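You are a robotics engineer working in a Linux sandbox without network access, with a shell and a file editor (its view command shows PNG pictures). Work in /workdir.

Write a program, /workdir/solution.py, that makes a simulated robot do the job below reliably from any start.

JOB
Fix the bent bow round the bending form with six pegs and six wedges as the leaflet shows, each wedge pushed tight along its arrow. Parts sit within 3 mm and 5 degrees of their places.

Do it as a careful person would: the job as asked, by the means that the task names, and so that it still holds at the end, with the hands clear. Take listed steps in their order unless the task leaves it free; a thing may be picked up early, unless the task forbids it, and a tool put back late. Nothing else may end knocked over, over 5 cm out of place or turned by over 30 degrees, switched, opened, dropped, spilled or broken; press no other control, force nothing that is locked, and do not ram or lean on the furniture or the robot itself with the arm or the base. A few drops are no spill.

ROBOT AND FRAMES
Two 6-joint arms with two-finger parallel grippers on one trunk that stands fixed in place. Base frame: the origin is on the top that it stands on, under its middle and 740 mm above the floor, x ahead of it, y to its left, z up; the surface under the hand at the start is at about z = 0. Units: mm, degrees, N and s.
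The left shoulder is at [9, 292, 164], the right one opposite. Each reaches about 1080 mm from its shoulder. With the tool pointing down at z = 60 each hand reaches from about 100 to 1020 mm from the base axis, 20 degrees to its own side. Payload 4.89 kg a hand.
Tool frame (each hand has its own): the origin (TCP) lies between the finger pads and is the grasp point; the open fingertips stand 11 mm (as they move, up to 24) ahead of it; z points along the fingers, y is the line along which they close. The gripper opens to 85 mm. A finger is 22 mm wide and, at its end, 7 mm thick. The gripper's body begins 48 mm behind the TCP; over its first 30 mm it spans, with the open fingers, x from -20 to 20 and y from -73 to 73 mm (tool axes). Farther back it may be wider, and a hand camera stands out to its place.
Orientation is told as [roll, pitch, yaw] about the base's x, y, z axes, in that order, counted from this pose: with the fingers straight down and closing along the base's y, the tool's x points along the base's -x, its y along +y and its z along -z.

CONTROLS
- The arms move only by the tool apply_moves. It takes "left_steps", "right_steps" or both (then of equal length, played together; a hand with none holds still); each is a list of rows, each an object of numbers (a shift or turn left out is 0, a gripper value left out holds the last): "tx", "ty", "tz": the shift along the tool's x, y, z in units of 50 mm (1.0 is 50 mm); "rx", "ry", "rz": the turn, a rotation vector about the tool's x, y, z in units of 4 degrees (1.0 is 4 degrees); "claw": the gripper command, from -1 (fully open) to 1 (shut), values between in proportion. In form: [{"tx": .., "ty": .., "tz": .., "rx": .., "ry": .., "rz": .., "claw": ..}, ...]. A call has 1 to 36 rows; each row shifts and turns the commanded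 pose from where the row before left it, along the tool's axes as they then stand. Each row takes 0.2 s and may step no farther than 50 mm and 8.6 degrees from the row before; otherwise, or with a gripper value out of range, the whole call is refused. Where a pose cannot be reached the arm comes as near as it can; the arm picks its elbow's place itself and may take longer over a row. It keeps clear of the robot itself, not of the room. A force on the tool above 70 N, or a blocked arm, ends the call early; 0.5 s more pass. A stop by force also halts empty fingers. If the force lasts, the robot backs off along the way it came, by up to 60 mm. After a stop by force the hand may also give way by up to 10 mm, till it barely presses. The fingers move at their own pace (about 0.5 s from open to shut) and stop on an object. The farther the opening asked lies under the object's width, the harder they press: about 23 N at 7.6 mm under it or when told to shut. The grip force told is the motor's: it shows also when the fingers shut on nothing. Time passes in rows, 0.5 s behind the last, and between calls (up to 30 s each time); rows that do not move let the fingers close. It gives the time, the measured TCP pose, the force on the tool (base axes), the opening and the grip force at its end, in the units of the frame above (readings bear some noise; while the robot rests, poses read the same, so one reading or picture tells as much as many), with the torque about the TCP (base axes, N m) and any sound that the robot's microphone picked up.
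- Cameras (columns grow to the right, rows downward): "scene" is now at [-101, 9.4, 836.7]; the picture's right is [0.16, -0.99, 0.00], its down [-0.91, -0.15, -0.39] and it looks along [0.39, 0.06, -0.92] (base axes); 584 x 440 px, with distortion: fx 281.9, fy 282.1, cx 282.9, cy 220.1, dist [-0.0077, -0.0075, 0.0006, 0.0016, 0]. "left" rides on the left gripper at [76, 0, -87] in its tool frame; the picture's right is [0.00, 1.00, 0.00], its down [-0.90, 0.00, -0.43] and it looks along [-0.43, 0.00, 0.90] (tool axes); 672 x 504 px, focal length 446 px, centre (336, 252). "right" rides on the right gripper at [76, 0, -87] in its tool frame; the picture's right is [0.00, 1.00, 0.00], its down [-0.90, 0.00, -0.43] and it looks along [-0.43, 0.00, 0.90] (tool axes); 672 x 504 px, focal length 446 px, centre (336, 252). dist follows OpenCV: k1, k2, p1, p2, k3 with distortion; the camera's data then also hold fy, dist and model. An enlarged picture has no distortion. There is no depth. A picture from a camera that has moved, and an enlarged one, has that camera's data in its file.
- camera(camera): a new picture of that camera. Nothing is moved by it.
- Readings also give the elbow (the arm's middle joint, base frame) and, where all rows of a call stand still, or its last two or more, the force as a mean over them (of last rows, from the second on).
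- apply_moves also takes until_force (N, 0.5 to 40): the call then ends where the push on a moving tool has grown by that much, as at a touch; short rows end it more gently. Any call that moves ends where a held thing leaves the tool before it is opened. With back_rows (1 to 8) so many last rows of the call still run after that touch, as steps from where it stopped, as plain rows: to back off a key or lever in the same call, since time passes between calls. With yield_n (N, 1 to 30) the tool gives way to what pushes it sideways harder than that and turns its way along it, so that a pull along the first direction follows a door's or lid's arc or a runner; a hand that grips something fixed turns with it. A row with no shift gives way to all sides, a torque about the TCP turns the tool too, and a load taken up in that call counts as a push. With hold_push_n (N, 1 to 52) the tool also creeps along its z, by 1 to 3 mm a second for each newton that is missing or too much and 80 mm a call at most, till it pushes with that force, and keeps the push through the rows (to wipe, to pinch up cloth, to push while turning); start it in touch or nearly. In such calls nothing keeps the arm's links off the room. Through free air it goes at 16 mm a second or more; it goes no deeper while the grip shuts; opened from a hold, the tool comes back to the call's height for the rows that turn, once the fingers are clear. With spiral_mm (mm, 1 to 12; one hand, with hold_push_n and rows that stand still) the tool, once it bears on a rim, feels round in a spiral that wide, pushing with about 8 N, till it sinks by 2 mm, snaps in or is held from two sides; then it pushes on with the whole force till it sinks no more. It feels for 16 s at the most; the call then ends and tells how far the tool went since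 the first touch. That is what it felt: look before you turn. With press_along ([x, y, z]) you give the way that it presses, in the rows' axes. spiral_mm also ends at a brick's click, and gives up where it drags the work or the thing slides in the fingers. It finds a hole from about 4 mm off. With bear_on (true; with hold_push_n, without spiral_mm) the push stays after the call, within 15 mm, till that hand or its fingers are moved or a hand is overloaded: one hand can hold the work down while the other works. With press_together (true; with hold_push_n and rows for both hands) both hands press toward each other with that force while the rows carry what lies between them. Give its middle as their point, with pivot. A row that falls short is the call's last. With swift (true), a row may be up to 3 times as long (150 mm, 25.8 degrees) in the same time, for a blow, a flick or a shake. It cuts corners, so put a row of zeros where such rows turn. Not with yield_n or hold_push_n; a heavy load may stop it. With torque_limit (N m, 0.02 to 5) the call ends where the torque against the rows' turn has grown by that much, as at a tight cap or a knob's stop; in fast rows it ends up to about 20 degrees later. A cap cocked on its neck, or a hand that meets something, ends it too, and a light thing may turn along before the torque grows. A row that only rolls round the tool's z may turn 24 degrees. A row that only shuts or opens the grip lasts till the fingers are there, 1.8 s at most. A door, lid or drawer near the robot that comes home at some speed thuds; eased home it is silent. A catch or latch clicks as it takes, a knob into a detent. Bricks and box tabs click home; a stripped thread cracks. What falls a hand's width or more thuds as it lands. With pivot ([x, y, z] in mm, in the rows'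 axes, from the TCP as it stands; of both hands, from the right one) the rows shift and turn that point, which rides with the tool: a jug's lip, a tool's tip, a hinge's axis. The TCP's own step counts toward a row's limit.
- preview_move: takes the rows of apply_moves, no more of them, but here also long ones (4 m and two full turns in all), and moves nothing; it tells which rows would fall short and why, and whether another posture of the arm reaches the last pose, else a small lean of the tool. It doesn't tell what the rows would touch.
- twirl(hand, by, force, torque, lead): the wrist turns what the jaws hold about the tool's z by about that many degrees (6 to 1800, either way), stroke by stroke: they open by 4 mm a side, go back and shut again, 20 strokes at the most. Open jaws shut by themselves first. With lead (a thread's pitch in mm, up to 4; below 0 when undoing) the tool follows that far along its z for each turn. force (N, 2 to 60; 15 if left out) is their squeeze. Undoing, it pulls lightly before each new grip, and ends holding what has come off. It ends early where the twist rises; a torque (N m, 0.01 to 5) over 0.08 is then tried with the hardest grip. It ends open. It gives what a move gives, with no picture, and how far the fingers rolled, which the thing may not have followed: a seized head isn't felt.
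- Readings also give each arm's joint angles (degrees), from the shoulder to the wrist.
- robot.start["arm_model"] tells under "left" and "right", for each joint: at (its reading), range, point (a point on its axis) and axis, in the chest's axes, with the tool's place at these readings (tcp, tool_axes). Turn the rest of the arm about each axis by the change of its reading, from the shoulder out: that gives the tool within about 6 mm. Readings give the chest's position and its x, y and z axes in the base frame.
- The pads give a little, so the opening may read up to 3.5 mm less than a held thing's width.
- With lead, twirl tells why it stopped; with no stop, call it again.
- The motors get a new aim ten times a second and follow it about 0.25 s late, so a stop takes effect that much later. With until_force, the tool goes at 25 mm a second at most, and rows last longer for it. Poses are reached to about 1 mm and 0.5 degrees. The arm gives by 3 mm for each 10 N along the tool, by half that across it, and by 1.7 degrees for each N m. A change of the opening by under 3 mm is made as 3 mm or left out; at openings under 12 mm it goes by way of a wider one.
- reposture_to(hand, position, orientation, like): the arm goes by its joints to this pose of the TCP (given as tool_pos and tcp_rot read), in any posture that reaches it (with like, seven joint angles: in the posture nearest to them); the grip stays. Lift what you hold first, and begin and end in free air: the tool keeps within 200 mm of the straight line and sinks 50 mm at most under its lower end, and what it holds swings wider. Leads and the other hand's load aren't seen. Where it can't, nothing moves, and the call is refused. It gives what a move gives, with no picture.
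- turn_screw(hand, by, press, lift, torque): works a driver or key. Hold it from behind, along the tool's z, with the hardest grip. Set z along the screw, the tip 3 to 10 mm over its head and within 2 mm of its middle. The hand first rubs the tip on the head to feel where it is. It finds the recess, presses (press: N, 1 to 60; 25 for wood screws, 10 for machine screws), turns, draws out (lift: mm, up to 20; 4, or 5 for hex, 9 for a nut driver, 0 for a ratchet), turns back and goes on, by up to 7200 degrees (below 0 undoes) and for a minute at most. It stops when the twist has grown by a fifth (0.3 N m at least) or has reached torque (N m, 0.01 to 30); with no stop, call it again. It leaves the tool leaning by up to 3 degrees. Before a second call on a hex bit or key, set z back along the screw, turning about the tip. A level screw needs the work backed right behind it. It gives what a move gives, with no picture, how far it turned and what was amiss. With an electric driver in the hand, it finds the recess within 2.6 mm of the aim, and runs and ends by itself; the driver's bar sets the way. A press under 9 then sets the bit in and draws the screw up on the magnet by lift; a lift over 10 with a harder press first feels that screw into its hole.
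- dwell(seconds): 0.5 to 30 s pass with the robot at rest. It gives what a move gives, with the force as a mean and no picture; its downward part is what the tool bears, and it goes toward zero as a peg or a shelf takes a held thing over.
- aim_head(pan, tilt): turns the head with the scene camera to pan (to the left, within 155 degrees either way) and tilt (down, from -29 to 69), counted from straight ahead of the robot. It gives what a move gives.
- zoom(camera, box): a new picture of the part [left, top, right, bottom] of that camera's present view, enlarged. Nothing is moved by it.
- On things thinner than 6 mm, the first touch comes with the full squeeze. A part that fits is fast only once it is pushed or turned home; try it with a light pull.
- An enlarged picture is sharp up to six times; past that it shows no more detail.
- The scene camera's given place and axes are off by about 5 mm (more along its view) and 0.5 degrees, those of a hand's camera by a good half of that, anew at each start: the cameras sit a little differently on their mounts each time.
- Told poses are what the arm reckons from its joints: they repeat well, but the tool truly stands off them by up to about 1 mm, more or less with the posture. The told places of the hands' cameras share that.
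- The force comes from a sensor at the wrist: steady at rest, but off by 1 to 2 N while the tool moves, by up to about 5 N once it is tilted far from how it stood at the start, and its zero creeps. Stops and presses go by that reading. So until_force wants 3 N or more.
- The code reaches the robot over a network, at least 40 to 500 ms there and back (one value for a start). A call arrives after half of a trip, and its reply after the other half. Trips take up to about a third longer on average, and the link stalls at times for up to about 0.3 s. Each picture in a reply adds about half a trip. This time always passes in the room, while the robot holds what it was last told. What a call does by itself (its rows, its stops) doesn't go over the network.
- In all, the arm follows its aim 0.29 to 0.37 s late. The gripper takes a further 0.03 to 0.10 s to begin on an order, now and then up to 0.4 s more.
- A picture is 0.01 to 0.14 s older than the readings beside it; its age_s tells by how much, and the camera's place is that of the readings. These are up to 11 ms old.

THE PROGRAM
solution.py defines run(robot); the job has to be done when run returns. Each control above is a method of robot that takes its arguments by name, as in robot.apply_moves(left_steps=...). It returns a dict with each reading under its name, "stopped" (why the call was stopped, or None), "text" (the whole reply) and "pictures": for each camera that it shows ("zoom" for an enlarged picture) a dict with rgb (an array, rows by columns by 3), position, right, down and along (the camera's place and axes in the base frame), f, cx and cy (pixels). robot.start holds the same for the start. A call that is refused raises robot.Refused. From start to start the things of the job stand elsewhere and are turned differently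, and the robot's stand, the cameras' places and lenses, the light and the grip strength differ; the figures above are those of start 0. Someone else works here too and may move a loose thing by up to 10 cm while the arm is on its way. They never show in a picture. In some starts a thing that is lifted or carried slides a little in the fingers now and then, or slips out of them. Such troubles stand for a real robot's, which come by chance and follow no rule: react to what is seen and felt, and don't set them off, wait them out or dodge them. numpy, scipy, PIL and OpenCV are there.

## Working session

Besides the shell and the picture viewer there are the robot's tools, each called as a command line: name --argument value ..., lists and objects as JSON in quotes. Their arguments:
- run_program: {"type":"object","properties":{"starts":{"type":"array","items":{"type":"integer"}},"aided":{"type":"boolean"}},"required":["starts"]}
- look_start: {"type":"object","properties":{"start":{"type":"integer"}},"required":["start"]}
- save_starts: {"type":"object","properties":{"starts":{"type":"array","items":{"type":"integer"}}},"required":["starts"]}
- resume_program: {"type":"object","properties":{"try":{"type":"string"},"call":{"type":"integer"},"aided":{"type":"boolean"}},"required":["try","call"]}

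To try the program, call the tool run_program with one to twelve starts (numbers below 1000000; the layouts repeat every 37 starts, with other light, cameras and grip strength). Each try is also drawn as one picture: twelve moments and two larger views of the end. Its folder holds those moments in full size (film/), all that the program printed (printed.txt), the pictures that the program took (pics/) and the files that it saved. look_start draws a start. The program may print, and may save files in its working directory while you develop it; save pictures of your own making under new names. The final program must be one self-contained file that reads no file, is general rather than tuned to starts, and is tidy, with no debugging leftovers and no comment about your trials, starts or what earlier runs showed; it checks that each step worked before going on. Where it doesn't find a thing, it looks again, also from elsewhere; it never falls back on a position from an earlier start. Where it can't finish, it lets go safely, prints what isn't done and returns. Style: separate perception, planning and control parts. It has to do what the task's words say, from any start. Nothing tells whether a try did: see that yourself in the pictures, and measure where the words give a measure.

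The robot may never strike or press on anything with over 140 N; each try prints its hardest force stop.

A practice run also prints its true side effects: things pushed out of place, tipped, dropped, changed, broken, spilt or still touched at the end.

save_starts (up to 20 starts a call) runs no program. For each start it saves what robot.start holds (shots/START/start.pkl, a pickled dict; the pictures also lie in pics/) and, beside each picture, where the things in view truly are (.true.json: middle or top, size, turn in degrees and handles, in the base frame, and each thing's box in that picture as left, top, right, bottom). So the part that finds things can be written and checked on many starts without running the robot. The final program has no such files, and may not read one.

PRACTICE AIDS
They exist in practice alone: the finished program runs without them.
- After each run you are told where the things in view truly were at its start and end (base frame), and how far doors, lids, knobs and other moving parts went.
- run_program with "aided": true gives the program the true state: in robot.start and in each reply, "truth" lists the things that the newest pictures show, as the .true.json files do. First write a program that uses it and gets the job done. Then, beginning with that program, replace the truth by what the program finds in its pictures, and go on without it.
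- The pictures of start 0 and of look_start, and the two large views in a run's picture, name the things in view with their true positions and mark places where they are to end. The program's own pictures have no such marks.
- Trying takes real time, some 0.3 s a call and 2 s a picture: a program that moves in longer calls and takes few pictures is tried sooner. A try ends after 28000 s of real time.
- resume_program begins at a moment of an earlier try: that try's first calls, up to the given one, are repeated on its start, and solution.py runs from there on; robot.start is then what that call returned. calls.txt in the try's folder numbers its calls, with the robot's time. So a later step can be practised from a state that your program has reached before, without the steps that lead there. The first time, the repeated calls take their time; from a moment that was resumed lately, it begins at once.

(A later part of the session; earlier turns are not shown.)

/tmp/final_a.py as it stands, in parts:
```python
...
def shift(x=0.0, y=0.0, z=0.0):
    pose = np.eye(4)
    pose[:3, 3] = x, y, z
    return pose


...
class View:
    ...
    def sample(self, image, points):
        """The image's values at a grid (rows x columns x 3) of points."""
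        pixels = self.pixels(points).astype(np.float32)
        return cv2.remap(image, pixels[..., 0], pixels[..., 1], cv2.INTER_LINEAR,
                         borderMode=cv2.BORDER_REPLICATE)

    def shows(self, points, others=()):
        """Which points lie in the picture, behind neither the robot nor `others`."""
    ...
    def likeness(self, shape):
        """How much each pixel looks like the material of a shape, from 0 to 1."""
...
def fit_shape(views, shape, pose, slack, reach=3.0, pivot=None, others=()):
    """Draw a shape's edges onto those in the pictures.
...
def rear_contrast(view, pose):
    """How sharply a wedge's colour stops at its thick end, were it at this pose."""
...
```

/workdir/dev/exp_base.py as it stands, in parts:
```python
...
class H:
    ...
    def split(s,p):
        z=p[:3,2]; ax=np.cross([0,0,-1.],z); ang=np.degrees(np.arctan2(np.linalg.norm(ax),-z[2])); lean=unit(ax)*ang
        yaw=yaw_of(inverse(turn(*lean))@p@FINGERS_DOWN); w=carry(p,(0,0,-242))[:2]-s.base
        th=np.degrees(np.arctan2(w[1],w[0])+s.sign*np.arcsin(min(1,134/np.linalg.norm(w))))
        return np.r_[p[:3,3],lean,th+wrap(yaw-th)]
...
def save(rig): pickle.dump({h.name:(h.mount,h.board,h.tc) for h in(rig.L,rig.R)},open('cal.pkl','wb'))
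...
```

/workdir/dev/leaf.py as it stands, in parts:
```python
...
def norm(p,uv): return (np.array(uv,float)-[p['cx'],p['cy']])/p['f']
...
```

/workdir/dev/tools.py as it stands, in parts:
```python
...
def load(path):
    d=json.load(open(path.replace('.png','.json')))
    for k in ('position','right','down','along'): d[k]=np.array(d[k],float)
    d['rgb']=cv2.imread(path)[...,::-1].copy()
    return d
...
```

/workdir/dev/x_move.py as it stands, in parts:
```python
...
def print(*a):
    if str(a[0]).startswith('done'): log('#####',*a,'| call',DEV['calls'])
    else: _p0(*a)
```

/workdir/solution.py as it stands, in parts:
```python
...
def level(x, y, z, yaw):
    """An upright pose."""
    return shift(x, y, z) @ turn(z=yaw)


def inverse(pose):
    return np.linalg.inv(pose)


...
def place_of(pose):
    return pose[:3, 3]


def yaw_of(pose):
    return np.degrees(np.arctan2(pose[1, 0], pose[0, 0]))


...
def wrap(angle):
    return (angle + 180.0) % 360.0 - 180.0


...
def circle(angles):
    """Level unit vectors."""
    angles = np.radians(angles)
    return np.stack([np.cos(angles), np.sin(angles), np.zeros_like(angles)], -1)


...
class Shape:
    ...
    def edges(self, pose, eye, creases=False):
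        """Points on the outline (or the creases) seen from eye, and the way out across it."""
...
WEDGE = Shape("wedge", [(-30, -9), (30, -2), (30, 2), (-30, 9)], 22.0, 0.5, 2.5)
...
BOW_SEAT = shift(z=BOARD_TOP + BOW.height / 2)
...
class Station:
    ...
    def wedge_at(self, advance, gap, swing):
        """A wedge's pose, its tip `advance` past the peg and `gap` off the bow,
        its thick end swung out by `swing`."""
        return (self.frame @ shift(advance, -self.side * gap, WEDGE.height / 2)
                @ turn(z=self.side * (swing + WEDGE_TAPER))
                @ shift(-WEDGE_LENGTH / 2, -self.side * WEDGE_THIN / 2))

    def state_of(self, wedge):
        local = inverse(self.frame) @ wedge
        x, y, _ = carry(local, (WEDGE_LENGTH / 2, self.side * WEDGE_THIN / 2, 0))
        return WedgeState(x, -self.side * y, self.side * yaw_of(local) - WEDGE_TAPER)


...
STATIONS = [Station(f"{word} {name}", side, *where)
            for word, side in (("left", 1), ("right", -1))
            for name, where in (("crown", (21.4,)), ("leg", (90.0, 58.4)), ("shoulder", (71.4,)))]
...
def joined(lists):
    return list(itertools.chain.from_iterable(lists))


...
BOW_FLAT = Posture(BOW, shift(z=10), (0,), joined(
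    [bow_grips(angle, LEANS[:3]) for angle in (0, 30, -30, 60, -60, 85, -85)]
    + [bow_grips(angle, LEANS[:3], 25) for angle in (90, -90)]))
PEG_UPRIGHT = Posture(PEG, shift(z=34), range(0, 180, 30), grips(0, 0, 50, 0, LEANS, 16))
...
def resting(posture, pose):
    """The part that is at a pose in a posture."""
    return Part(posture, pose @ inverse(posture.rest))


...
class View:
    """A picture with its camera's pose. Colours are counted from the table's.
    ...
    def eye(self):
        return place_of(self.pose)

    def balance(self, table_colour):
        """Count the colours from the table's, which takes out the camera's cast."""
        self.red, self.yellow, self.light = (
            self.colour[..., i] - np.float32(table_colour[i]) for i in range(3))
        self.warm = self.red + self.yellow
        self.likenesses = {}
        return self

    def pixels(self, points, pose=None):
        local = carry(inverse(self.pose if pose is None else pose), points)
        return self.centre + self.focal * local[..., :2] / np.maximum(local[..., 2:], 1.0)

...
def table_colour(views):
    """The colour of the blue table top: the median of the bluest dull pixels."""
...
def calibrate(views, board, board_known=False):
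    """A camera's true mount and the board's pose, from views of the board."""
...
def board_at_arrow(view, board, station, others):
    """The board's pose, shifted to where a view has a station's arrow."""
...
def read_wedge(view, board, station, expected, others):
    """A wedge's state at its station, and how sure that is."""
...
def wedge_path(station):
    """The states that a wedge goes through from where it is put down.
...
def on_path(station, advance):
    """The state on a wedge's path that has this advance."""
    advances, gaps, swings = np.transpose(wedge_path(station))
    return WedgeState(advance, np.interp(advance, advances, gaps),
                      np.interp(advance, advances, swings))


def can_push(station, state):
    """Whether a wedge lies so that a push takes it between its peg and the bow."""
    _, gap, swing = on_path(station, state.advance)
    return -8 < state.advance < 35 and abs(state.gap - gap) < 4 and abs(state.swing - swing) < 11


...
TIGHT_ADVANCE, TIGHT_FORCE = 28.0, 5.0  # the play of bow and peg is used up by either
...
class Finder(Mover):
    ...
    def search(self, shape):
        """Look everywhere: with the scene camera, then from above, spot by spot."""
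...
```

View /tmp/m571.png

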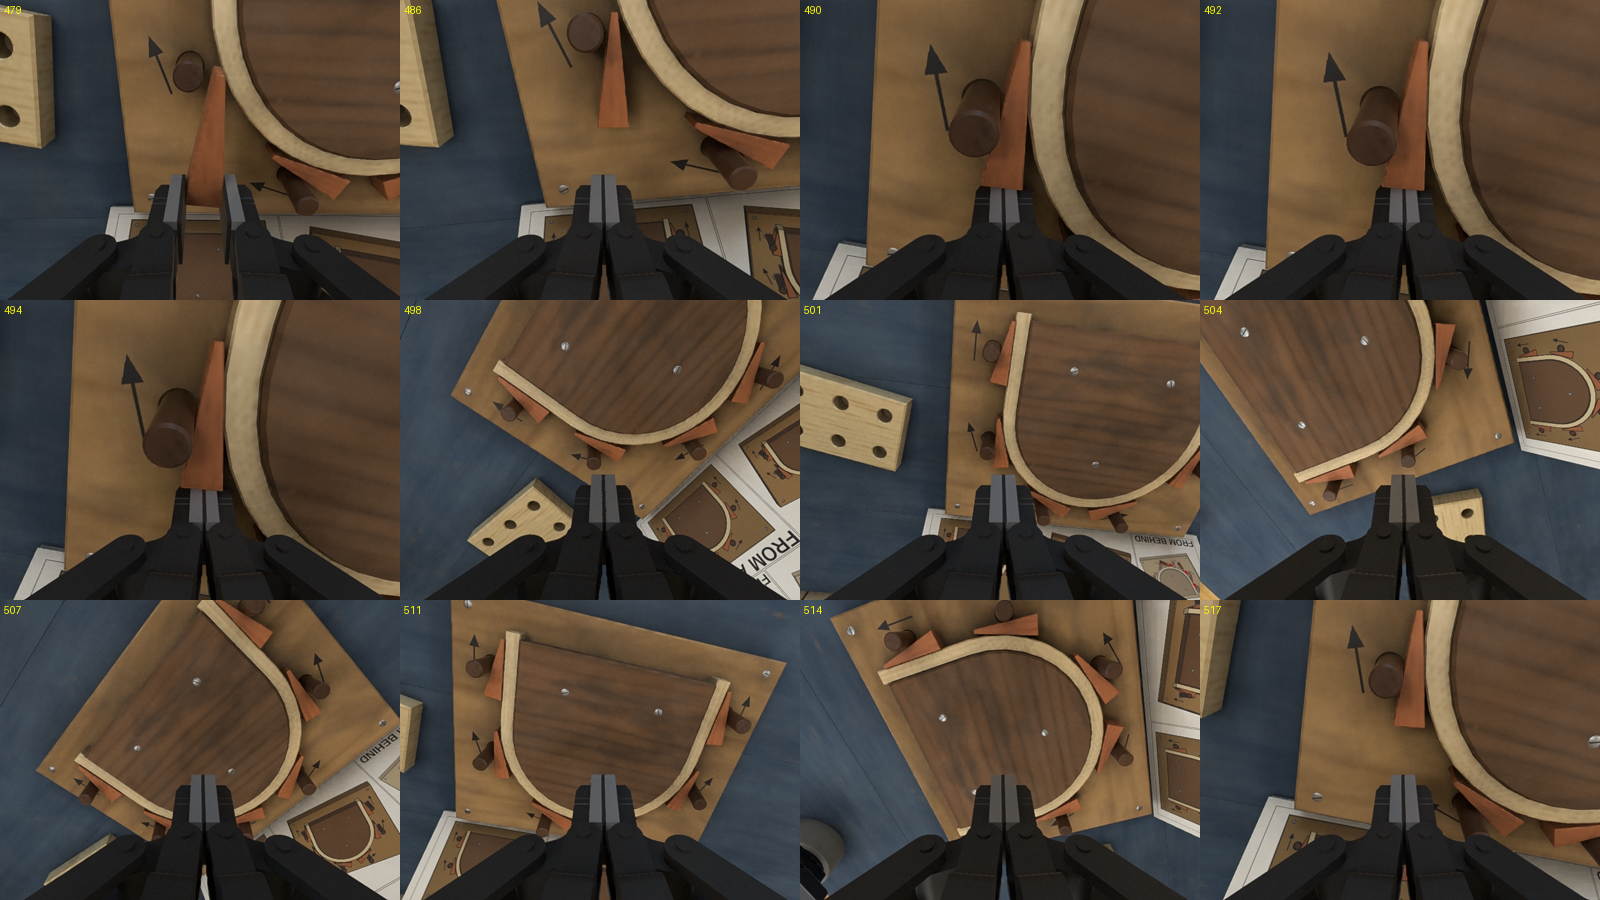

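```bash
cd /workdir && cat src/26_close.py; sed -n 1,80p dev/tail.py; cat runs/055_start571/pics/494_left.json | head -c 900
```

```text
# ---- parts in the hand and on the board

def refit_load(view, tool, shape, held, others):
    """How a part lies in the hand, which it may have slid or swivelled in."""
    pad, in_pad = tool @ PAD, inverse(PAD) @ held
    step = np.degrees(4.0 / np.linalg.norm(carry(in_pad, shape.sparse), axis=1).max())
    spin = 0.0 if shape is PEG else 2.5
    fit = fit_shape([view], shape, tool @ held, (0.4, 0.4, 0.3, 0.2, 0.2, spin), 2.0, pad, others)
    for most in (12, 30):
        swivels = step * np.arange(-(most // step), most // step + 1)
        slid = max((fit_shape([view], shape, pad @ shift(z=out) @ turn(y=swivel) @ in_pad,
                              (2.5, 0.7, 2.5, 1.0, step, spin), 3.0, pad, others)
                    for swivel in swivels for out in (0, 4)), key=lambda each: each.support)
        if slid.support > fit.support + 0.1:
            fit = slid
        if fit.support > 0.6:
            break
    return inverse(tool) @ fit.pose, fit.support


def read_bow(view, board, others):
    """The pose of the bow near its seat, in the board's frame, and how sure that is."""
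    board = board_in_view(view, board)
    fit = max((fit_shape([view], BOW, board @ shift(x=ahead) @ BOW_SEAT, (3, 3, 0, 0, 0, 2),
                         others=others) for ahead in range(0, 40, 5)),
              key=lambda each: each.support)
    return inverse(board) @ fit.pose, fit.support


def board_at_arrow(view, board, station, others):
    """The board's pose, shifted to where a view has a station's arrow."""
    arrow = fit_shape([view], ARROW_HEAD, board @ station.arrow, (1.5, 1.5, 0, 0, 0, 0), 2.5,
                      others=others)
    if arrow.weakest > 0.5 and arrow.seen > 0.8:
        return arrow.pose @ inverse(station.arrow)
    return board


def rear_contrast(view, pose):
    """How sharply a wedge's colour stops at its thick end, were it at this pose."""
    edge = lattice([-WEDGE_LENGTH / 2], np.arange(-6, 7, 2), [WEDGE.height / 2])
    steps = lattice((0.3, 0.8, 2.0, 5.0), [0], [0])[:, None]
    image = view.likeness(WEDGE)
    return (view.sample(image, carry(pose, edge + steps))
            - view.sample(image, carry(pose, edge - steps))).mean()


def read_wedge(view, board, station, expected, others):
    """A wedge's state at its station, and how sure that is."""
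    fits = [fit_shape([view], WEDGE, board @ station.wedge_at(advance, expected.gap, swing),
                      (3, 3, 0, 0, 0, 3), 2.0, others=others)
            for advance in expected.advance + np.array([0, 4, -4, -8])
            for swing in expected.swing + np.array([0, 4])]
    rough = max(fits, key=lambda fit: fit.support + 0.3 * fit.weakest).pose
    slid = max((rough @ shift(x=slide) for slide in np.arange(-10, 10, 0.25)),
               key=lambda pose: rear_contrast(view, pose))
    fit = fit_shape([view], WEDGE, slid, (0.5, 2, 0, 0, 0, 2), 1.5, slid, others)
    return station.state_of(inverse(board) @ fit.pose), fit.support



# ---------------- development hooks
import pickle,sys,time,traceback,builtins
np.set_printoptions(suppress=True,precision=2,linewidth=200)
_G=globals(); LOG=open('log.txt','w'); DEV={'calls':0,'truth':[],'n':0,'t0':time.time()}
def log(*a): builtins.print(*a,file=LOG,flush=True)
def print(*a,**k):
    if sys.exc_info()[0] and not issubclass(sys.exc_info()[0],Trouble): builtins.print('ODD ERROR',repr(sys.exc_info()[1])[:150]); log(traceback.format_exc())
    builtins.print(*a); log('#####',*a,'| call',DEV['calls'],'real %.0f'%(time.time()-DEV['t0']))
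def say(p): return f"({p[0,3]:.1f},{p[1,3]:.1f},{p[2,3]:.1f}) yaw {yaw_of(p):.1f} tilt {tilt_of(p):.1f}"
def near(name,p,r=45): return [(t['centre'],t['yaw'],t['tilt']) for t in DEV['truth'] if name in t['name'] and (name=='peg block' or 'block' not in t['name']) and np.hypot(*(np.array(t['centre'][:2])-p[:2,3]))<r]
class Spy:
    def __init__(s,r): s.r=r; s.start=r.start; s.Refused=r.Refused
    def __getattr__(s,k):
        f=getattr(s.r,k)
        def call(**o):
            DEV['calls']+=1; r=f(**o)
            if r.get('truth'): DEV['truth']=r['truth']
            who=sys._getframe(2).f_code.co_name+'<'+sys._getframe(3).f_code.co_name+'<'+sys._getframe(4).f_code.co_name
            if k=='apply_moves':
                n='left' if 'left_steps' in o else 'right'
                extra=[f'{a}={b}' for a,b in r.items() if a not in('t','text','truth','stopped','pictures','taken') and not a.startswith(('left_','right_','chest','head','stopped in','left joints','right joints'))]
                log(f" {DEV['calls']} t{r['t']} {n[0]} {who} rows {len(o[n+'_steps'])}",r[n+'_tool_pos'],r[n+'_tcp_rot'],'F',r[n+'_ft_force'],'T',r[n+'_ft_torque'],'w',r[n+'_gripper_width'],('STOP '+r['stopped'][:130]) if r['stopped'] else '',*extra)
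            elif k=='preview_move':
                if 'short' in r['text']: log(f" {DEV['calls']} preview",r['text'][:40],r['text'][r['text'].find('('):][:90])
            else: log(f" {DEV['calls']} {k} {who}",o)
            return r
        return call
def snap(view,tag,*fits):
    im=np.clip(view.tone**2-4,0,255).astype(np.uint8)
    for shape,pose in fits:
        for u,v in view.pixels(shape.edges(pose,view.eye)[0]):
            if abs(u)<5000 and abs(v)<5000: cv2.circle(im,(int(round(u*8)),int(round(v*8))),4,(0,255,0),-1,cv2.LINE_AA,3)
    cv2.imwrite(f"v{DEV['calls']:03d}_{tag}.jpg",im[...,::-1])
def hook(name,after,owner=None):
    f=getattr(owner,name) if owner else _G[name]
    def g(*a,**k):
        r=f(*a,**k); after(r,*a,**k); return r
    setattr(owner,name,g) if owner else _G.__setitem__(name,g)
def pname(p): return [k for k,v in _G.items() if v is p][0]
def _fp(r,views,bench,shape,**k):
    log('  find',shape.name,[(pname(p.posture),say(p.spot),near(shape.name,p.pose)) for p in r])
    if r:
        for i,view in enumerate(views): snap(view,shape.name[:5]+str(i),*[(shape,p.pose) for p in r])
hook('find_parts',_fp)
hook('identify',lambda r,view,shape,c,*a: log('   identify',shape.name,c.round(),r[0] and (pname(r[0].posture),say(r[0].spot)),round(r[1],2)))
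def _rf(r,views,part,*a,**k):
    if sys._getframe(2).f_code.co_name not in('identify','<listcomp>','find_parts'): log('   refit',part.shape.name,say(r[0].spot),round(r[1],2),near(part.shape.name,r[0].pose,25))
    if 'least_seen' in k: snap(views[0],'hover',(part.shape,r[0].pose))
hook('refit',_rf)
def _rl(r,view,tool,shape,held,others):
    d=inverse(PAD)@r[0]@inverse(held)@PAD
    log('  load',shape.name,'moved',place_of(d),rotation_of(d),round(r[1],2),say(tool@r[0]),near(shape.name,tool@r[0],25)); snap(view,'load',(shape,tool@r[0]))
hook('refit_load',_rl)
def _rw(r,view,board,st,*a):
    p=board@st.wedge_at(*r[0]); log('  wedge',np.array(r[0]),round(r[1],2),near('wedge',p,25)); snap(view,'wedge',(WEDGE,p),(ARROW_HEAD,board@st.arrow))
hook('read_wedge',_rw)
hook('board_at_arrow',lambda r,v,b,*a: log('  arrow',(r-b)[:2,3]))
hook('calibrate',lambda r,*a,**k: log('  CAL',place_of(r[0]),rotation_of(r[0]),say(r[1])))
hook('read_bow',lambda r,*a: log('  bow',say(r[0]),round(r[1],2)))
hook('find_table',lambda r,*a: log('  table',r))
hook('approach',lambda r,*a: log('  MOVE',pname(r.part.posture),say(r.part.spot),'take',say(r.take@FINGERS_DOWN),'target',say(r.target),'parked',r.parked,'w',round(r.grip.width)),Handler)
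class _P(pickle.Pickler):
    def persistent_id(s,o):
        if isinstance(o,(Shape,Posture)): return pname(o)
        if isinstance(o,Station): return STATIONS.index(o)+1000
        if isinstance(o,Link): return 'link'
        if isinstance(o,type) and _G.get(o.__name__) is o: return o.__name__
class _U(pickle.Unpickler):
    def persistent_load(s,k): return s.link if k=='link' else STATIONS[k-1000] if isinstance(k,int) else _G[k]
def _save(job,name):
    st=dict(job.__dict__,spent=[],just_seen=[],refuted=[]); st['head']=(job.head.mount,job.head.colour); st['busy']=job.hands.index(job.busy)
    part=lambda p:(p.posture,p.spot)
    st['hands']=[(h.mount,h.colour,h.board,h.load and tuple(h.load)) for h in job.hands]
    b=job.bench; st['bench']=b and (b.board,b.table,[part(p) for p in b.loose],{k:part(p) for k,p in b.fitted.items()})
    with open(f"state_{DEV['calls']}.pkl",'wb') as f: _P(f).dump((name,st))
def load_state(robot,path,start):
    s0=pickle.load(open(f'/workdir/shots/{start%37}/start.pkl','rb'))
    robot.start=dict(robot.start,arm_model=s0['arm_model'],pictures=s0['pictures'])
    for k,v in s0.items(): robot.start.setdefault(k,v)
{"position": [357.2, -27.8, 145.5], "right": [-0.2408, 0.9706, -0.0022], "down": [0.8748, 0.218, 0.4327], "along": [0.4204, 0.1024, -0.9015], "f": 446.0, "cx": 336.0, "cy": 252.0, "age_s": 0.042}
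```

```bash
cd /workdir && cat src/20_perception.py
```

```text
# =============================================================================
# Perception: pictures in, poses out
# =============================================================================

Fit = namedtuple("Fit", "pose support weakest seen")
Fit.__doc__ = """A pose; the share of its outline that edges bear out, in all and on its
weakest side; and the share of the outline that is in view, summed over the views."""


class View:
    """A picture with its camera's pose. Colours are counted from the table's.

    `robot` are the solids of the robot itself that may be in the way.
    """

    def __init__(self, picture, mount, robot=()):
        self.told = np.eye(4)
        self.told[:3] = np.column_stack(
            [picture[key] for key in ("right", "down", "along", "position")])
        self.pose = self.told @ mount
        self.focal, self.centre = picture["f"], np.array([picture["cx"], picture["cy"]])
        self.robot = robot
        rgb = np.asarray(picture["rgb"], np.float32)
        self.size = np.array(rgb.shape[1::-1])
        self.tone = np.sqrt(rgb + 4)
        logs = np.log(cv2.GaussianBlur(rgb, (0, 0), 0.8) + 6)
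        self.colour = np.dstack([logs[..., 0] - logs[..., 1], logs[..., 1] - logs[..., 2],
                                 logs[..., 1]])
        self.balance(np.zeros(3))

    @property
    def eye(self):
        return place_of(self.pose)

    def balance(self, table_colour):
        """Count the colours from the table's, which takes out the camera's cast."""
        self.red, self.yellow, self.light = (
            self.colour[..., i] - np.float32(table_colour[i]) for i in range(3))
        self.warm = self.red + self.yellow
        self.likenesses = {}
        return self

    def pixels(self, points, pose=None):
        local = carry(inverse(self.pose if pose is None else pose), points)
        return self.centre + self.focal * local[..., :2] / np.maximum(local[..., 2:], 1.0)

    def pixel_size(self, point):
        return np.linalg.norm(point - self.eye) / self.focal

    def sample(self, image, points):
        """The image's values at a grid (rows x columns x 3) of points."""
        pixels = self.pixels(points).astype(np.float32)
        return cv2.remap(image, pixels[..., 0], pixels[..., 1], cv2.INTER_LINEAR,
                         borderMode=cv2.BORDER_REPLICATE)

    def shows(self, points, others=()):
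        """Which points lie in the picture, behind neither the robot nor `others`."""
        pixels = self.pixels(points)
        shown = ((pixels > 3) & (pixels < self.size - 4)).all(-1)
        nearer = points + 5 * unit(self.eye - points)  # a finger may touch them
        for solids, ends, grown in ((self.robot, nearer, 1.0), (others, points, -0.7)):
            for solid in solids:
                shown[shown] = ~solid.blocks(self.eye, ends[shown], grown)
        return shown

    def shows_bare_table(self, grid):
        return ((np.abs(self.sample(self.warm, grid)) < 0.15)
                & (np.abs(self.sample(self.light, grid)) < 0.6) & self.shows(grid))

    def likeness(self, shape):
        """How much each pixel looks like the material of a shape, from 0 to 1."""
        if shape not in self.likenesses:
            if shape is WEDGE:
                image = ramp(self.red, 0.44, 0.56) * ramp(self.yellow - self.red, 0.18, 0.05)
            elif shape is PEG:
                ruddy = cv2.GaussianBlur(2 * self.red - self.yellow, (0, 0), 1.0)
                image = (ramp(self.red, 0.2, 0.35) * ramp(self.light, 0.35, 0.0)
                         * (1 + ramp(ruddy, 0.43, 0.49)) / 2)  # the form is walnut too, but duller
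            elif shape is LEAFLET:
                image = ramp(self.light, 0.45, 0.8) * ramp(self.warm, 0.62, 0.48)
            else:
                image = (ramp(self.warm, 0.35, 0.6) * ramp(self.red, 0.44, 0.36)
                         * ramp(self.light, -0.1, 0.4))
            self.likenesses[shape] = image
        return self.likenesses[shape]


def ramp(values, low, high):
    """0 at `low` and beyond, 1 at `high` and beyond."""
    return np.clip((values - low) / (high - low), 0, 1).astype(np.float32)


def grid_of(xs, ys, z=0.0):
    return lattice(xs, ys, [z]).reshape(len(xs), len(ys), 3)


def table_colour(views):
    """The colour of the blue table top: the median of the bluest dull pixels."""
    spots = grid_of(np.arange(0, 700, 12), np.arange(-600, 600, 12))
    colours = np.vstack([view.sample(view.colour, spots)[view.shows(spots)] for view in views])
    warmth = colours[:, 0] + colours[:, 1]
    dull = colours[:, 2] <= max(np.log(130), np.percentile(colours[:, 2], 10))
    bluest = np.percentile(warmth[dull], 8)
    return np.median(colours[dull & (warmth < bluest + 0.12)], axis=0)


# ---- fitting a shape to pictures

def sweep(views, shape, poses, shifts, step):
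    """Of the poses with the shifts, the one that best covers the shape's colour, and a score."""
    scores = np.zeros((len(poses), len(shifts)))
    for view in views:
        pixel = view.pixel_size(place_of(poses[0]))
        grain = max(step / 2, pixel)
        image = cv2.GaussianBlur(view.likeness(shape), (0, 0), 0.6 * grain / pixel)
        for row, pose in zip(scores, poses):
            points, across = shape.edges(pose, view.eye)
            every = slice(None, None, max(1, len(points) // 50))
            points, across = shifts[:, None] + points[every], across[every] * (1.5 + grain)
            row += (view.sample(image, points - across)
                    - view.sample(image, points + across)).mean(1) / len(views)
    i, j = np.unravel_index(scores.argmax(), scores.shape)
    return shift(*shifts[j]) @ poses[i], scores[i, j]


def edge_profiles(view, points, across, reach):
    """Offsets across an outline, with the strength and exact offset of edges there."""
    step = view.pixel_size(points.mean(0)) / 2
    offsets = np.arange(-np.ceil(reach / step) - 5, np.ceil(reach / step) + 6) * step
    tone = view.sample(view.tone, points[:, None] + across[:, None] * offsets[:, None])
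    slope = np.linalg.norm(ndimage.gaussian_filter1d(tone, 1.8, axis=1, order=1), axis=2) * 2
    before, here, after = slope[:, :-2], slope[:, 1:-1], slope[:, 2:]
    peaks = (here >= before) & (here > after)
    nudge = peaks * (after - before) / np.maximum(4 * here - 2 * (before + after), 1e-6)
    return offsets[1:-1] + nudge * step, peaks * here ** 2 / (here ** 2 + 0.35 ** 2)


class Trace:
    """A shape's edges in one view, and the picture's edges within some `width` of them.

    A move is a small shift and turn of the shape in the frame `pivot`.
    """

    def __init__(self, view, shape, pose, pivot, width, others):
        outline, creases = shape.edges(pose, view.eye), shape.edges(pose, view.eye, True)
        points, across = map(np.vstack, zip(outline, creases))
        outer, shown = np.arange(len(points)) < len(outline[0]), view.shows(points, others)
        points, across, self.outer = points[shown], across[shown], outer[shown]
        self.seen = shown[outer].mean() if self.outer.sum() >= 12 else 0.0
        if self.seen:
            self.finest = max(0.4, 0.9 * view.pixel_size(points.mean(0)))
            self.width = max(width, self.finest)
            self.offsets, self.strength = edge_profiles(view, points, across, 2.5 * self.width)
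            local, direction = carry(inverse(pivot), points), across @ pivot[:3, :3]
            self.slopes = np.c_[direction, np.radians(np.cross(local, direction))]
            self.facing = unit(view.pixels(points + across) - view.pixels(points))

    def nearness(self, move, blur):
        misses = (self.offsets - (self.slopes @ move)[:, None]) / blur
        return self.strength * np.exp(-0.5 * misses ** 2)

    def equations(self, move, narrowing):
        """The normal equations for a better move."""
        blur = self.width * max(0.5, self.finest / self.width) ** narrowing
        pull = self.nearness(move, blur)
        total = pull.sum(1) + 1e-9
        weight = np.where(self.outer, 1.0, 0.2) * total / (total + 0.25) / (4 * blur ** 2)
        return (self.slopes.T @ (self.slopes * weight[:, None]),
                self.slopes.T @ (weight * (pull * self.offsets).sum(1) / total))

    def support(self, move):
        """How well the outline is borne out: in all, and on its weakest side."""
        borne = self.nearness(move, 1.5 * self.finest).max(1)[self.outer]
        sides = circle(np.arange(0, 360, 45))[:, :2] @ self.facing[self.outer].T > 0.7
        return borne.mean(), min((borne[side].mean() for side in sides if side.sum() >= 4),
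                                 default=0.0)


def fit_shape(views, shape, pose, slack, reach=3.0, pivot=None, others=()):
    """Draw a shape's edges onto those in the pictures.

    `slack` is how far the pose may be off, as shifts and turns in the frame
    `pivot` (level axes at the shape's origin if left out). `others` are solids
    that may stand in front of it.
    """
    pivot = shift(*place_of(pose)) if pivot is None else pivot
    firmness = np.maximum(np.array(slack, float), 1e-4) ** -2
    start, change = inverse(pivot) @ pose, np.zeros(6)
    for width in (reach, reach / 2, reach / 4, 0.0):
        traces = [Trace(view, shape, pose, pivot, width, others) for view in views]
        traces = [trace for trace in traces if trace.seen]
        if not traces:
            return Fit(pose, 0.0, 0.0, 0.0)
        move = np.zeros(6)
        for narrowing in np.linspace(0, 1, 8):
            normal, pull = map(sum, zip(*(trace.equations(move, narrowing) for trace in traces)))
            move = np.linalg.solve(normal + np.diag(firmness), pull - change * firmness)
        change = change + move
        pose = pivot @ step_pose(change) @ start
    seen = [trace.seen for trace in traces]
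    return Fit(pose, *np.average([trace.support(move) for trace in traces], 0, seen), sum(seen))


def colour_share(views, shape, pose, others=()):
    """How well the inside of a shape's outline shows its material."""
    shares = []
    for view in views:
        points, across = shape.edges(pose, view.eye)
        inside = view.sample(view.likeness(shape), (points - across * 2.5)[None])[0]
        shares.extend(inside[view.shows(points, others)])
    return float(np.mean(shares)) if shares else 0.0
```

```bash
cd /workdir && ls runs/055_start571/pics | grep png | head -50 | tr '\n' ' '; echo; cat src/22_board.py | sed -n 1,120p; grep -h "^  wedge" runs/053*/log.txt | sed 's/.*\] \([01]\.[0-9]*\) .*/\1/' | sort -n | awk '{a[NR]=$1} END{print NR, a[1],a[2],a[3],a[4],a[5],a[int(NR*.05)],a[int(NR*.5)]}'
```

```text
000_left.png 000_right.png 000_scene.png 010_zoom.png 011_zoom.png 012_zoom.png 013_zoom.png 014_zoom.png 015_zoom.png 017_zoom.png 018_zoom.png 019_zoom.png 020_zoom.png 025_right.png 029_right.png 032_right.png 036_right.png 039_right.png 049_left.png 052_left.png 056_left.png 060_left.png 063_left.png 069_zoom.png 070_zoom.png 071_zoom.png 072_zoom.png 074_zoom.png 075_zoom.png 076_zoom.png 077_zoom.png 078_zoom.png 080_zoom.png 081_zoom.png 085_left.png 090_left.png 094_left.png 098_left.png 109_left.png 112_left.png 116_left.png 120_left.png 123_left.png 126_left.png 130_left.png 133_left.png 136_left.png 140_left.png 150_right.png 154_right.png 
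# ---- the board, and the cameras' mounts

def find_board(view, centre, reach, yaws):
    """The board's pose from the pattern of its six dark holes, or None."""
    step, rim = 1.5, 160
    offsets = np.arange(-reach - rim, reach + rim, step)
    grid = grid_of(centre[0] + offsets, centre[1] + offsets, BOARD_TOP)
    light = view.sample(view.light, grid)
    dark = ndimage.gaussian_filter(light, 11 / step) - ndimage.gaussian_filter(light, 4 / step)
    dark = np.where(view.shows(grid), np.clip(dark, -0.2, 0.3), 0)
    edge = round(rim / step)
    span = len(offsets) - 2 * edge
    best, best_score = None, 0.75
    for yaw in yaws:
        corners = np.round(carry(turn(z=yaw), HOLES)[:, :2] / step).astype(int) + edge
        score = sum(dark[i:i + span, j:j + span] for i, j in corners)
        i, j = np.unravel_index(score.argmax(), score.shape)
        if score[i, j] > best_score:
            best, best_score = level(*grid[i + edge, j + edge, :2], 0, yaw), score[i, j]
    return best


def find_disc(view, image, centre, radius, reach):
    """The middle of a level disc that is darker than its surround, or None."""
    step, rim = 0.5, radius + 4
    offsets = np.arange(-reach - rim, reach + rim + 0.1, step)
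    grid = grid_of(offsets, offsets) + centre
    half = int(rim / step)
    distance = np.hypot(*np.mgrid[-half:half + 1, -half:half + 1]) * step
    pattern = (distance > radius).astype(np.float32)
    match = cv2.matchTemplate(view.sample(image, grid), pattern, cv2.TM_CCOEFF_NORMED)
    i, j = np.unravel_index(match.argmax(), match.shape)
    centre, spokes = grid[i + half, j + half], circle(np.arange(0, 360, 10))
    if match.max() < 0.6 or not view.shows(centre + spokes * (radius + 3)).all():
        return None
    radii = radius + np.arange(-2.5, 2.5, 0.1)
    terms = np.c_[spokes[:, :2], np.ones(len(spokes))]
    for _ in range(2):
        profiles = view.sample(image, centre + spokes[:, None] * radii[:, None])
        found = radii[ndimage.gaussian_filter1d(profiles, 3, axis=1, order=1).argmax(1)]
        ring = least_squares(lambda x: terms @ x - found, [0, 0, radius],
                             loss="soft_l1", f_scale=0.2)
        centre = centre + (*ring.x[:2], 0)
    return centre if np.median(np.abs(ring.fun)) < 0.3 else None


def find_hole(view, centre, reach):
    return find_disc(view, view.tone.sum(2), centre, HOLE_RADIUS, reach)


def board_marks(view, board, reach):
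    """The holes and screws that a view shows: their board points and pixels."""
    marks = [(point, find_hole(view, carry(board, point), reach)) for point in HOLES]
    marks += [(point, find_disc(view, view.warm, carry(board, point), SCREW_RADIUS, reach))
              for point in SCREWS]
    marks = [mark for mark in marks if mark[1] is not None]
    points, seen_at = np.reshape(marks, (-1, 2, 3)).transpose(1, 0, 2)
    return points, view.pixels(seen_at)


def calibrate(views, board, board_known=False):
    """A camera's true mount and the board's pose, from views of the board."""
    yaws = yaw_of(board) + np.arange(-3, 3.1, 1.0)
    guesses = [find_board(view, place_of(board), 35, yaws) for view in views]
    guesses = [board if guess is None else guess for guess in guesses]
    firmness = np.r_[[0.1] * 3, [1.0] * 3, [100.0 * board_known] * 3]
    unknown = np.zeros(9)

    def unpack(x):
        return step_pose(x[:6]), board @ level(x[6], x[7], 0, x[8])

    for reach in (7, 3):
        marks = [board_marks(*pair, reach) for pair in zip(views, guesses)]
        if sum(len(points) >= 4 for points, _ in marks) <= len(views) / 2:
            raise Trouble("too few of the board's holes and screws were seen")

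        def misses(x):
            mount, pose = unpack(x)
            errors = [(view.pixels(carry(pose, points), view.told @ mount) - pixels).ravel()
                      for view, (points, pixels) in zip(views, marks)]
            return np.concatenate(errors + [x * firmness])

        solution = least_squares(misses, unknown, loss="soft_l1", f_scale=0.7)
        unknown = solution.x
        mount, found = unpack(unknown)
        guesses = [found] * len(views)
        for view in views:
            view.pose = view.told @ mount
    if np.median(np.abs(solution.fun)) > 1.0:
        raise Trouble("the views of the board do not agree")
    return mount, found


def board_in_view(view, board):
    """The board's pose as this one view has it."""
    points, pixels = board_marks(view, board, 3)
    if len(points) < 4:
        return board

    def misses(x):
        return (view.pixels(carry(board @ level(x[0], x[1], 0, x[2]), points)) - pixels).ravel()

    x = least_squares(misses, np.zeros(3), loss="soft_l1", f_scale=0.5).x
    return board @ level(x[0], x[1], 0, x[2])


def find_table(view, board):
    """The table top's low and high corner in the board's frame."""
    xs, ys = np.arange(-800, 900, 10), np.arange(-1100, 1100, 10)
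    bare = view.shows_bare_table(carry(board, grid_of(xs, ys)))
    bare = ndimage.binary_opening(bare, np.ones((5, 5)))
    xs, ys = xs[bare.sum(1) >= 20], ys[bare.sum(0) >= 20]
    if not len(xs) or not len(ys):
        raise Trouble("the table top was not found")
    return np.array([xs[0], ys[0]]) - 10, np.array([xs[-1], ys[-1]]) + 10


543 0.7 0.71 0.72 0.72 0.73 0.76 0.86
```

```bash
cd /workdir && cat > /tmp/t571.py <<'E'
import sys,json
sys.path.insert(0,'/workdir')
from solution import *
from PIL import Image
np.set_printoptions(suppress=True,precision=2,linewidth=200)
def pic(n):
    d=json.load(open(f'runs/055_start571/pics/{n}.json')); d['rgb']=np.array(Image.open(f'runs/055_start571/pics/{n}.png').convert('RGB')); return d
views=[View(pic(f'{n}_left'),np.eye(4)) for n in ('049','052','056','060','063')]
mount,board=calibrate(views,level(351,95,0,0)); col=table_colour(views)
print(place_of(board),yaw_of(board))
st=STATIONS[5]
others=joined(resting(PEG_UPRIGHT,board@s.peg).solids for s in STATIONS)+resting(BOW_FLAT,board@BOW_SEAT).solids
state=on_path(st,24)
ims=[]
for n in (490,492,494):
    v=View(pic(f'{n}_left'),mount).balance(col)
    b=board_at_arrow(v,board,st,others)
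    s,sup=read_wedge(v,b,st,state,others)
    print(n,np.array(state),'->',np.array(s),round(sup,2),can_push(st,s))
    im=np.clip(v.tone**2-4,0,255).astype(np.uint8)
    for u,w in v.pixels(WEDGE.edges(b@st.wedge_at(*s),v.eye)[0]): cv2.circle(im,(int(u*8),int(w*8)),8,(0,255,0),-1,cv2.LINE_AA,3)
    ims.append(im[30:380,220:460])
    lack=TIGHT_ADVANCE-s.advance
    state=s._replace(advance=s.advance+max(lack-1.2,np.clip(lack,0,.8)))
Image.fromarray(np.hstack(ims)).resize((1440,700)).save('/tmp/m571.png')
E
python3 /tmp/t571.py
```

```text
[352.35  95.32   0.  ] -0.24968569115298458
490 [24.   0.8 -2. ] -> [23.59 -1.91  5.57] 0.66 True
492 [26.8  -1.91  5.57] -> [26.76 -2.03  3.81] 0.69 True
494 [27.56 -2.03  3.81] -> [27.07 -3.33  4.95] 0.78 False
```

View /tmp/m571.png

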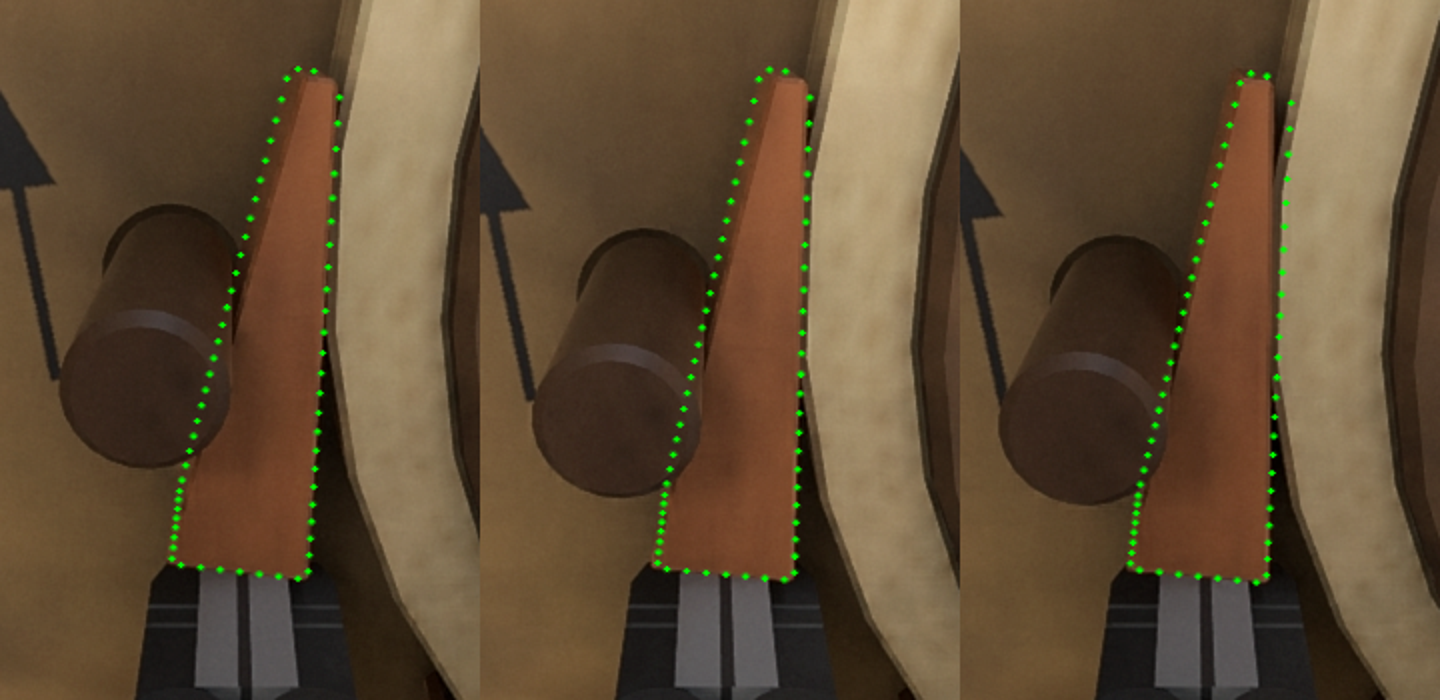

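```bash
cd /workdir && ls dev; for r in runs/04[5-8]*; do echo -n "$r:$(grep -c '^  wedge.*(\[' $r/log.txt 2>/dev/null) "; done; echo; grep -m3 -B3 "^  wedge" runs/048_start2/log.txt | cut -c1-220; sed -n 80,110p dev/tail.py
```

```text
a.png
b.png
ba.pkl
ba0.py
ba1.py
base.py
bowstat.py
colours.py
ed.py
exp1.py
exp2.py
exp3.py
exp4.py
exp5.py
exp_base.py
fdata.py
grip.py
layouts.py
leaf.py
lg.sh
log.txt
meas.py
mont.py
plan.txt
plan_a.txt
plan_b.txt
pstate.py
scenes0.png
scenes1.png
scenes2.png
slipstat.py
survey.py
t_base.py
t_board.py
t_cal.py
t_case.py
t_dead.py
t_drop.py
t_edge.py
t_fall.py
t_first.py
t_fit.py
t_help.py
t_leaf.py
t_plan.py
t_push.py
t_push2.py
t_push3.py
t_push4.py
t_pv.py
t_rand.py
t_stuck.py
t_survey.py
t_wedge.py
t_wedge2.py
t_wedge3.py
t_whole.py
tail.py
tools.py
viz.py
wdata.py
x_aim.py
x_data.py
x_drop.py
x_drop_cfg.py
x_ease.py
x_leaf.py
x_move.py
x_peg.py
x_probe.py
x_quiet.py
x_res.py
x_ring.py
x_room.py
x_tight.py
runs/045_start482:0 runs/045_start484:0 runs/045_start486:0 runs/045_start489:0 runs/045_start491:0 runs/045_start493:0 runs/045_start494:0 runs/045_start496:0 runs/045_start499:0 runs/045_start501:0 runs/045_start502:0 runs/045_start513:0 runs/046_start486:0 runs/047_start16:23 runs/047_start17:45 runs/047_start27:46 runs/047_start35:43 runs/047_start5:45 runs/047_start6:45 runs/047_start7:0 runs/047_start9:48 runs/048_start10:45 runs/048_start11:45 runs/048_start15:45 runs/048_start2:45 runs/048_start3:48 runs/048_start4:46 
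 270 t606.8 r _trace<follow<travel rows 3 [520.9, 40.0, 111.9] [0.2, -15.1, -43.8] F [0.1, 0.5, -0.7] T [-0.13, 0.01, -0.04] w 0.0 
 271 camera measure_wedge<sight_wedge<drive_wedge {'camera': 'right'}
  arrow [0. 0.]
  wedge [ 1.56  0.72 17.51] 0.84 [([481.0, 70.0, 41.0], 136.0, 0)]
--
 274 t615.6 r _trace<follow<move rows 14 [487.5, 50.3, 59.4] [0.3, -0.1, -63.7] F [0.4, -0.5, -0.3] T [0.04, 0.08, 0.0] w 0.0 
 275 camera measure_wedge<push_wedge<drive_wedge {'camera': 'right'}
  arrow [-0.76 -0.58]
  wedge [24.18 -1.83  4.87] 0.82 [([465.0, 85.0, 41.0], 123.0, 0)]
 276 t618.2 r _trace<follow<move rows 4 [485.1, 51.4, 59.1] [0.3, -0.1, -63.7] F [0.3, -0.9, -0.3] T [0.04, 0.04, -0.01] w 0.0 
 277 camera measure_wedge<push_wedge<drive_wedge {'camera': 'right'}
  arrow [-0.5  -0.54]
  wedge [26.05 -2.88  4.38] 0.86 [([464.0, 87.0, 41.0], 120.0, 0)]
    for k,v in s0.items(): robot.start.setdefault(k,v)
    job=Job(robot); u=_U(open(path,'rb')); u.link=job.link; name,st=u.load()
    job.head.mount,job.head.colour=st.pop('head'); job.busy=job.hands[st.pop('busy')]
    for h,v in zip(job.hands,st.pop('hands')): h.mount,h.colour,h.board,h.load=*v[:3],v[3] and Load(*v[3])
    b=st.pop('bench'); job.bench=Bench(*b[:2]); job.bench.loose=[Part(*p) for p in b[2]]; job.bench.fitted={k:Part(*p) for k,p in b[3].items()}
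    job.__dict__.update(st); DEV['calls']=int(path.split('_')[-1][:-4])
    return job,name
hook('attempt',lambda r,job,name,*a: _save(job,name),Job)
_run=run
def main(robot): _run(robot)
def run(robot):
    try: main(Spy(robot))
    except Exception as e: log(traceback.format_exc()); print('CRASH',repr(e)[:200])
```

```bash
cd /workdir && cat > dev/t_wedge4.py <<'E'
"""Replay read_wedge on the pictures of aided runs. usage: t_wedge4.py [variant.py]"""
import sys,json,re,glob,pickle,ast,os
sys.path.insert(0,'/workdir')
import solution as S
from solution import *
from PIL import Image
from multiprocessing import Pool
np.set_printoptions(suppress=True,precision=2,linewidth=200)
if len(sys.argv)>1: exec(open(sys.argv[1]).read(),S.__dict__)
class U(pickle.Unpickler):
    def persistent_load(s,k): return None if k=='link' else STATIONS[k-1000] if isinstance(k,int) else getattr(S,k)
def pic(p):
    d=json.load(open(p[:-4]+'.json')); d['rgb']=np.array(Image.open(p).convert('RGB')); return d
def one(run):
    out=[]
    try:
        sp=sorted(glob.glob(run+'/state_*.pkl'),key=lambda p:int(p.split('_')[-1][:-4]))[-1]
        _,st=U(open(sp,'rb')).load()
    except Exception as e: return out
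    pics=sorted((p for p in glob.glob(run+'/pics/*.png') if p.endswith(('left.png','right.png')) and not os.path.basename(p).startswith('000')),key=lambda p:int(os.path.basename(p).split('_')[0]))
    lines=open(run+'/log.txt').read().split('\n')
    cams=[i for i,l in enumerate(lines) if re.match(r" \d+ camera .*'(left|right)'",l)]
    if len(cams)!=len(pics): return out
    last={}
    for i,p in zip(cams,pics):
        if 'measure_wedge' not in lines[i]: continue
        m=re.match(r"  wedge \[(.*?)\] ([\d.]+) (\[.+\])$",lines[i+2])
        if not m or m[3]=='[]': continue
        mount,col,board,_=st['hands'][p.endswith('right.png')]
        c,yaw,tilt=ast.literal_eval(m[3])[0]
        tb=level(np.round((board[0,3]-1)/50)*50+1,np.round((board[1,3]-45)/50)*50+45,0,0)
        local=inverse(tb)@level(*c,yaw)
        k=np.argmin([np.linalg.norm(s.hole[:2]-local[:2,3]) for s in STATIONS]); s=STATIONS[k]
        true=s.state_of(local)
        push='push_wedge' in lines[i]
        if k not in last: exp=wedge_path(s)[0]
        elif push and not last[k][1]: exp=on_path(s,max(last[k][0].advance,24))
        elif push:
            lack=TIGHT_ADVANCE-last[k][0].advance; exp=last[k][0]._replace(advance=last[k][0].advance+max(lack-1.2,np.clip(lack,0,.8)))
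        else: exp=last[k][0]
        others=joined(resting(PEG_UPRIGHT,board@x.peg).solids for x in STATIONS)+resting(BOW_FLAT,board@BOW_SEAT).solids
        v=View(pic(p),mount).balance(col)
        b=board_at_arrow(v,board,s,others)
        r,sup=S.read_wedge(v,b,s,exp,others)
        last[k]=(r,push)
        if tilt<3: out.append((p,k,push,np.array(r),np.array(true),sup,can_push(s,r)))
    return out
if __name__=='__main__':
    runs=[r for r in sorted(glob.glob('runs/0[3-4]*')) if os.path.exists(r+'/log.txt') and re.search(r"\n  wedge .*\(\[",open(r+'/log.txt').read())][-30:]
    R=joined(Pool(os.cpu_count()).map(one,runs,1))
    pickle.dump(R,open('/tmp/w4.pkl','wb'))
    for push in (False,True):
        r=[x for x in R if x[2]==push]; e=np.array([x[3]-x[4] for x in r]); e[:,2]=wrap(e[:,2])
        print('push' if push else 'sight',len(r),'mean',e.mean(0),'sd',e.std(0),'|swing|>1.5:',(abs(e[:,2])>1.5).sum(),'>2.5:',(abs(e[:,2])>2.5).sum(),'adv>1.2:',(abs(e[:,0])>1.2).sum(),'min sup',min(x[5] for x in r).round(2),'refused',sum(not x[6] or x[5]<.6 for x in r))
        for j in np.argsort(-abs(e[:,2]))[:4]: print('  ',r[j][0],r[j][1],r[j][3],r[j][4],round(r[j][5],2))
E
export OMP_NUM_THREADS=1 OPENBLAS_NUM_THREADS=1; nproc; time python3 dev/t_wedge4.py
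```

```text
1
sight 389 mean [ 0.11 -0.22  0.39] sd [2.29 0.68 2.16] |swing|>1.5: 4 >2.5: 4 adv>1.2: 15 min sup 0.19 refused 4
   runs/038_start381/pics/823_right.png 3 [ 9.17  1.71 22.04] [27.53  1.42 -1.05] 0.22
   runs/038_start381/pics/814_right.png 0 [ 7.65  3.81 21.48] [28.38  1.26 -0.05] 0.22
   runs/038_start381/pics/820_right.png 2 [ 9.02  4.51 20.66] [27.7   0.22 -0.05] 0.2
   runs/038_start381/pics/817_right.png 1 [-1.72 -1.53 20.02] [26.13  0.16  0.35] 0.19
push 443 mean [ 0.31 -0.33  0.18] sd [0.46 0.52 0.36] |swing|>1.5: 1 >2.5: 0 adv>1.2: 7 min sup 0.69 refused 0
   runs/048_start2/pics/319_right.png 0 [26.05 -2.88  4.37] [27.24 -0.13  1.95] 0.83
   runs/036_start390/pics/399_left.png 4 [23.58  0.15  1.23] [22.92 -0.87  2.35] 0.77
   runs/048_start15/pics/333_right.png 1 [26.87 -0.96  1.42] [26.13  0.16  0.35] 0.81
   runs/031_start12/pics/637_right.png 1 [23.96  0.04  1.29] [23.92 -0.87  2.35] 0.76
real	1m53.720s
user	3m32.945s
sys	0m2.454s
```

```bash
cd /workdir && cat > /tmp/v1.py <<'E'
def colour_share(views, shape, pose, others=(), inset=2.5):
    """How well the inside of a shape's outline shows its material."""
    shares = []
    for view in views:
        points, across = shape.edges(pose, view.eye)
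        inside = view.sample(view.likeness(shape), (points - across * inset)[None])[0]
        shares.extend(inside[view.shows(points, others)])
    return float(np.mean(shares)) if shares else 0.0

def read_wedge(view, board, station, expected, others):
    """A wedge's state at its station, and how sure that is."""
    changes = [(advance, *aside) for advance in (0, 4, -4, -8)
               for aside in ((0, 0), (0, 4), (1.5, -3))]
    fits = [fit_shape([view], WEDGE, board @ station.wedge_at(*np.add(expected, change)),
                      (3, 3, 0, 0, 0, 3), 2.0, others=others) for change in changes]
    rough = max(fits, key=lambda fit: fit.support + 0.3 * fit.weakest
                + 0.5 * colour_share([view], WEDGE, fit.pose, others, 0.8)).pose
    slid = max((rough @ shift(x=slide) for slide in np.arange(-10, 10, 0.25)),
               key=lambda pose: rear_contrast(view, pose))
    fit = fit_shape([view], WEDGE, slid, (0.5, 2, 0, 0, 0, 2), 1.5, slid, others)
    return station.state_of(inverse(board) @ fit.pose), fit.support
E
export OMP_NUM_THREADS=1 OPENBLAS_NUM_THREADS=1
sed 's/^from PIL import Image/from PIL import Image\nexec(open("\/tmp\/v1.py").read())/' /tmp/t571.py > /tmp/t571b.py; python3 /tmp/t571b.py
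sed -i "s/for r in sorted(glob.glob('runs\/0\[3-4\]\*')) if /for r in sorted(glob.glob('runs\/0[3-4]*')) if '038_' not in r and /" dev/t_wedge4.py; python3 dev/t_wedge4.py /tmp/v1.py
```

```text
[352.35  95.32   0.  ] -0.24968569115298458
490 [24.   0.8 -2. ] -> [23.59 -1.91  5.57] 0.66 True
492 [26.8  -1.91  5.57] -> [26.74 -2.01  3.78] 0.69 True
494 [27.54 -2.01  3.78] -> [27.02 -3.33  4.95] 0.78 False
sight 385 mean [ 0.33 -0.23  0.17] sd [0.52 0.62 0.36] |swing|>1.5: 0 >2.5: 0 adv>1.2: 11 min sup 0.66 refused 0
   runs/048_start15/pics/379_right.png 1 [28.06 -0.72  1.34] [27.13  0.16  0.35] 0.85
   runs/048_start15/pics/342_right.png 1 [28.23 -0.69  1.32] [28.13  0.16  0.35] 0.87
   runs/048_start15/pics/463_right.png 4 [28.   -0.87  1.29] [27.13  0.16  0.35] 0.78
   runs/031_start13/pics/622_left.png 4 [28.05 -0.67  1.29] [27.13 -0.84  0.35] 0.73
push 443 mean [ 0.31 -0.32  0.16] sd [0.45 0.5  0.35] |swing|>1.5: 0 >2.5: 0 adv>1.2: 7 min sup 0.69 refused 0
   runs/036_start390/pics/399_left.png 4 [23.55  0.18  1.24] [22.92 -0.87  2.35] 0.77
   runs/031_start12/pics/637_right.png 1 [23.96  0.04  1.29] [23.92 -0.87  2.35] 0.76
   runs/048_start15/pics/333_right.png 1 [26.91 -0.92  1.37] [26.13  0.16  0.35] 0.81
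   runs/048_start11/pics/372_right.png 2 [27.85 -1.2   2.  ] [27.38 -1.32  2.95] 0.78
```

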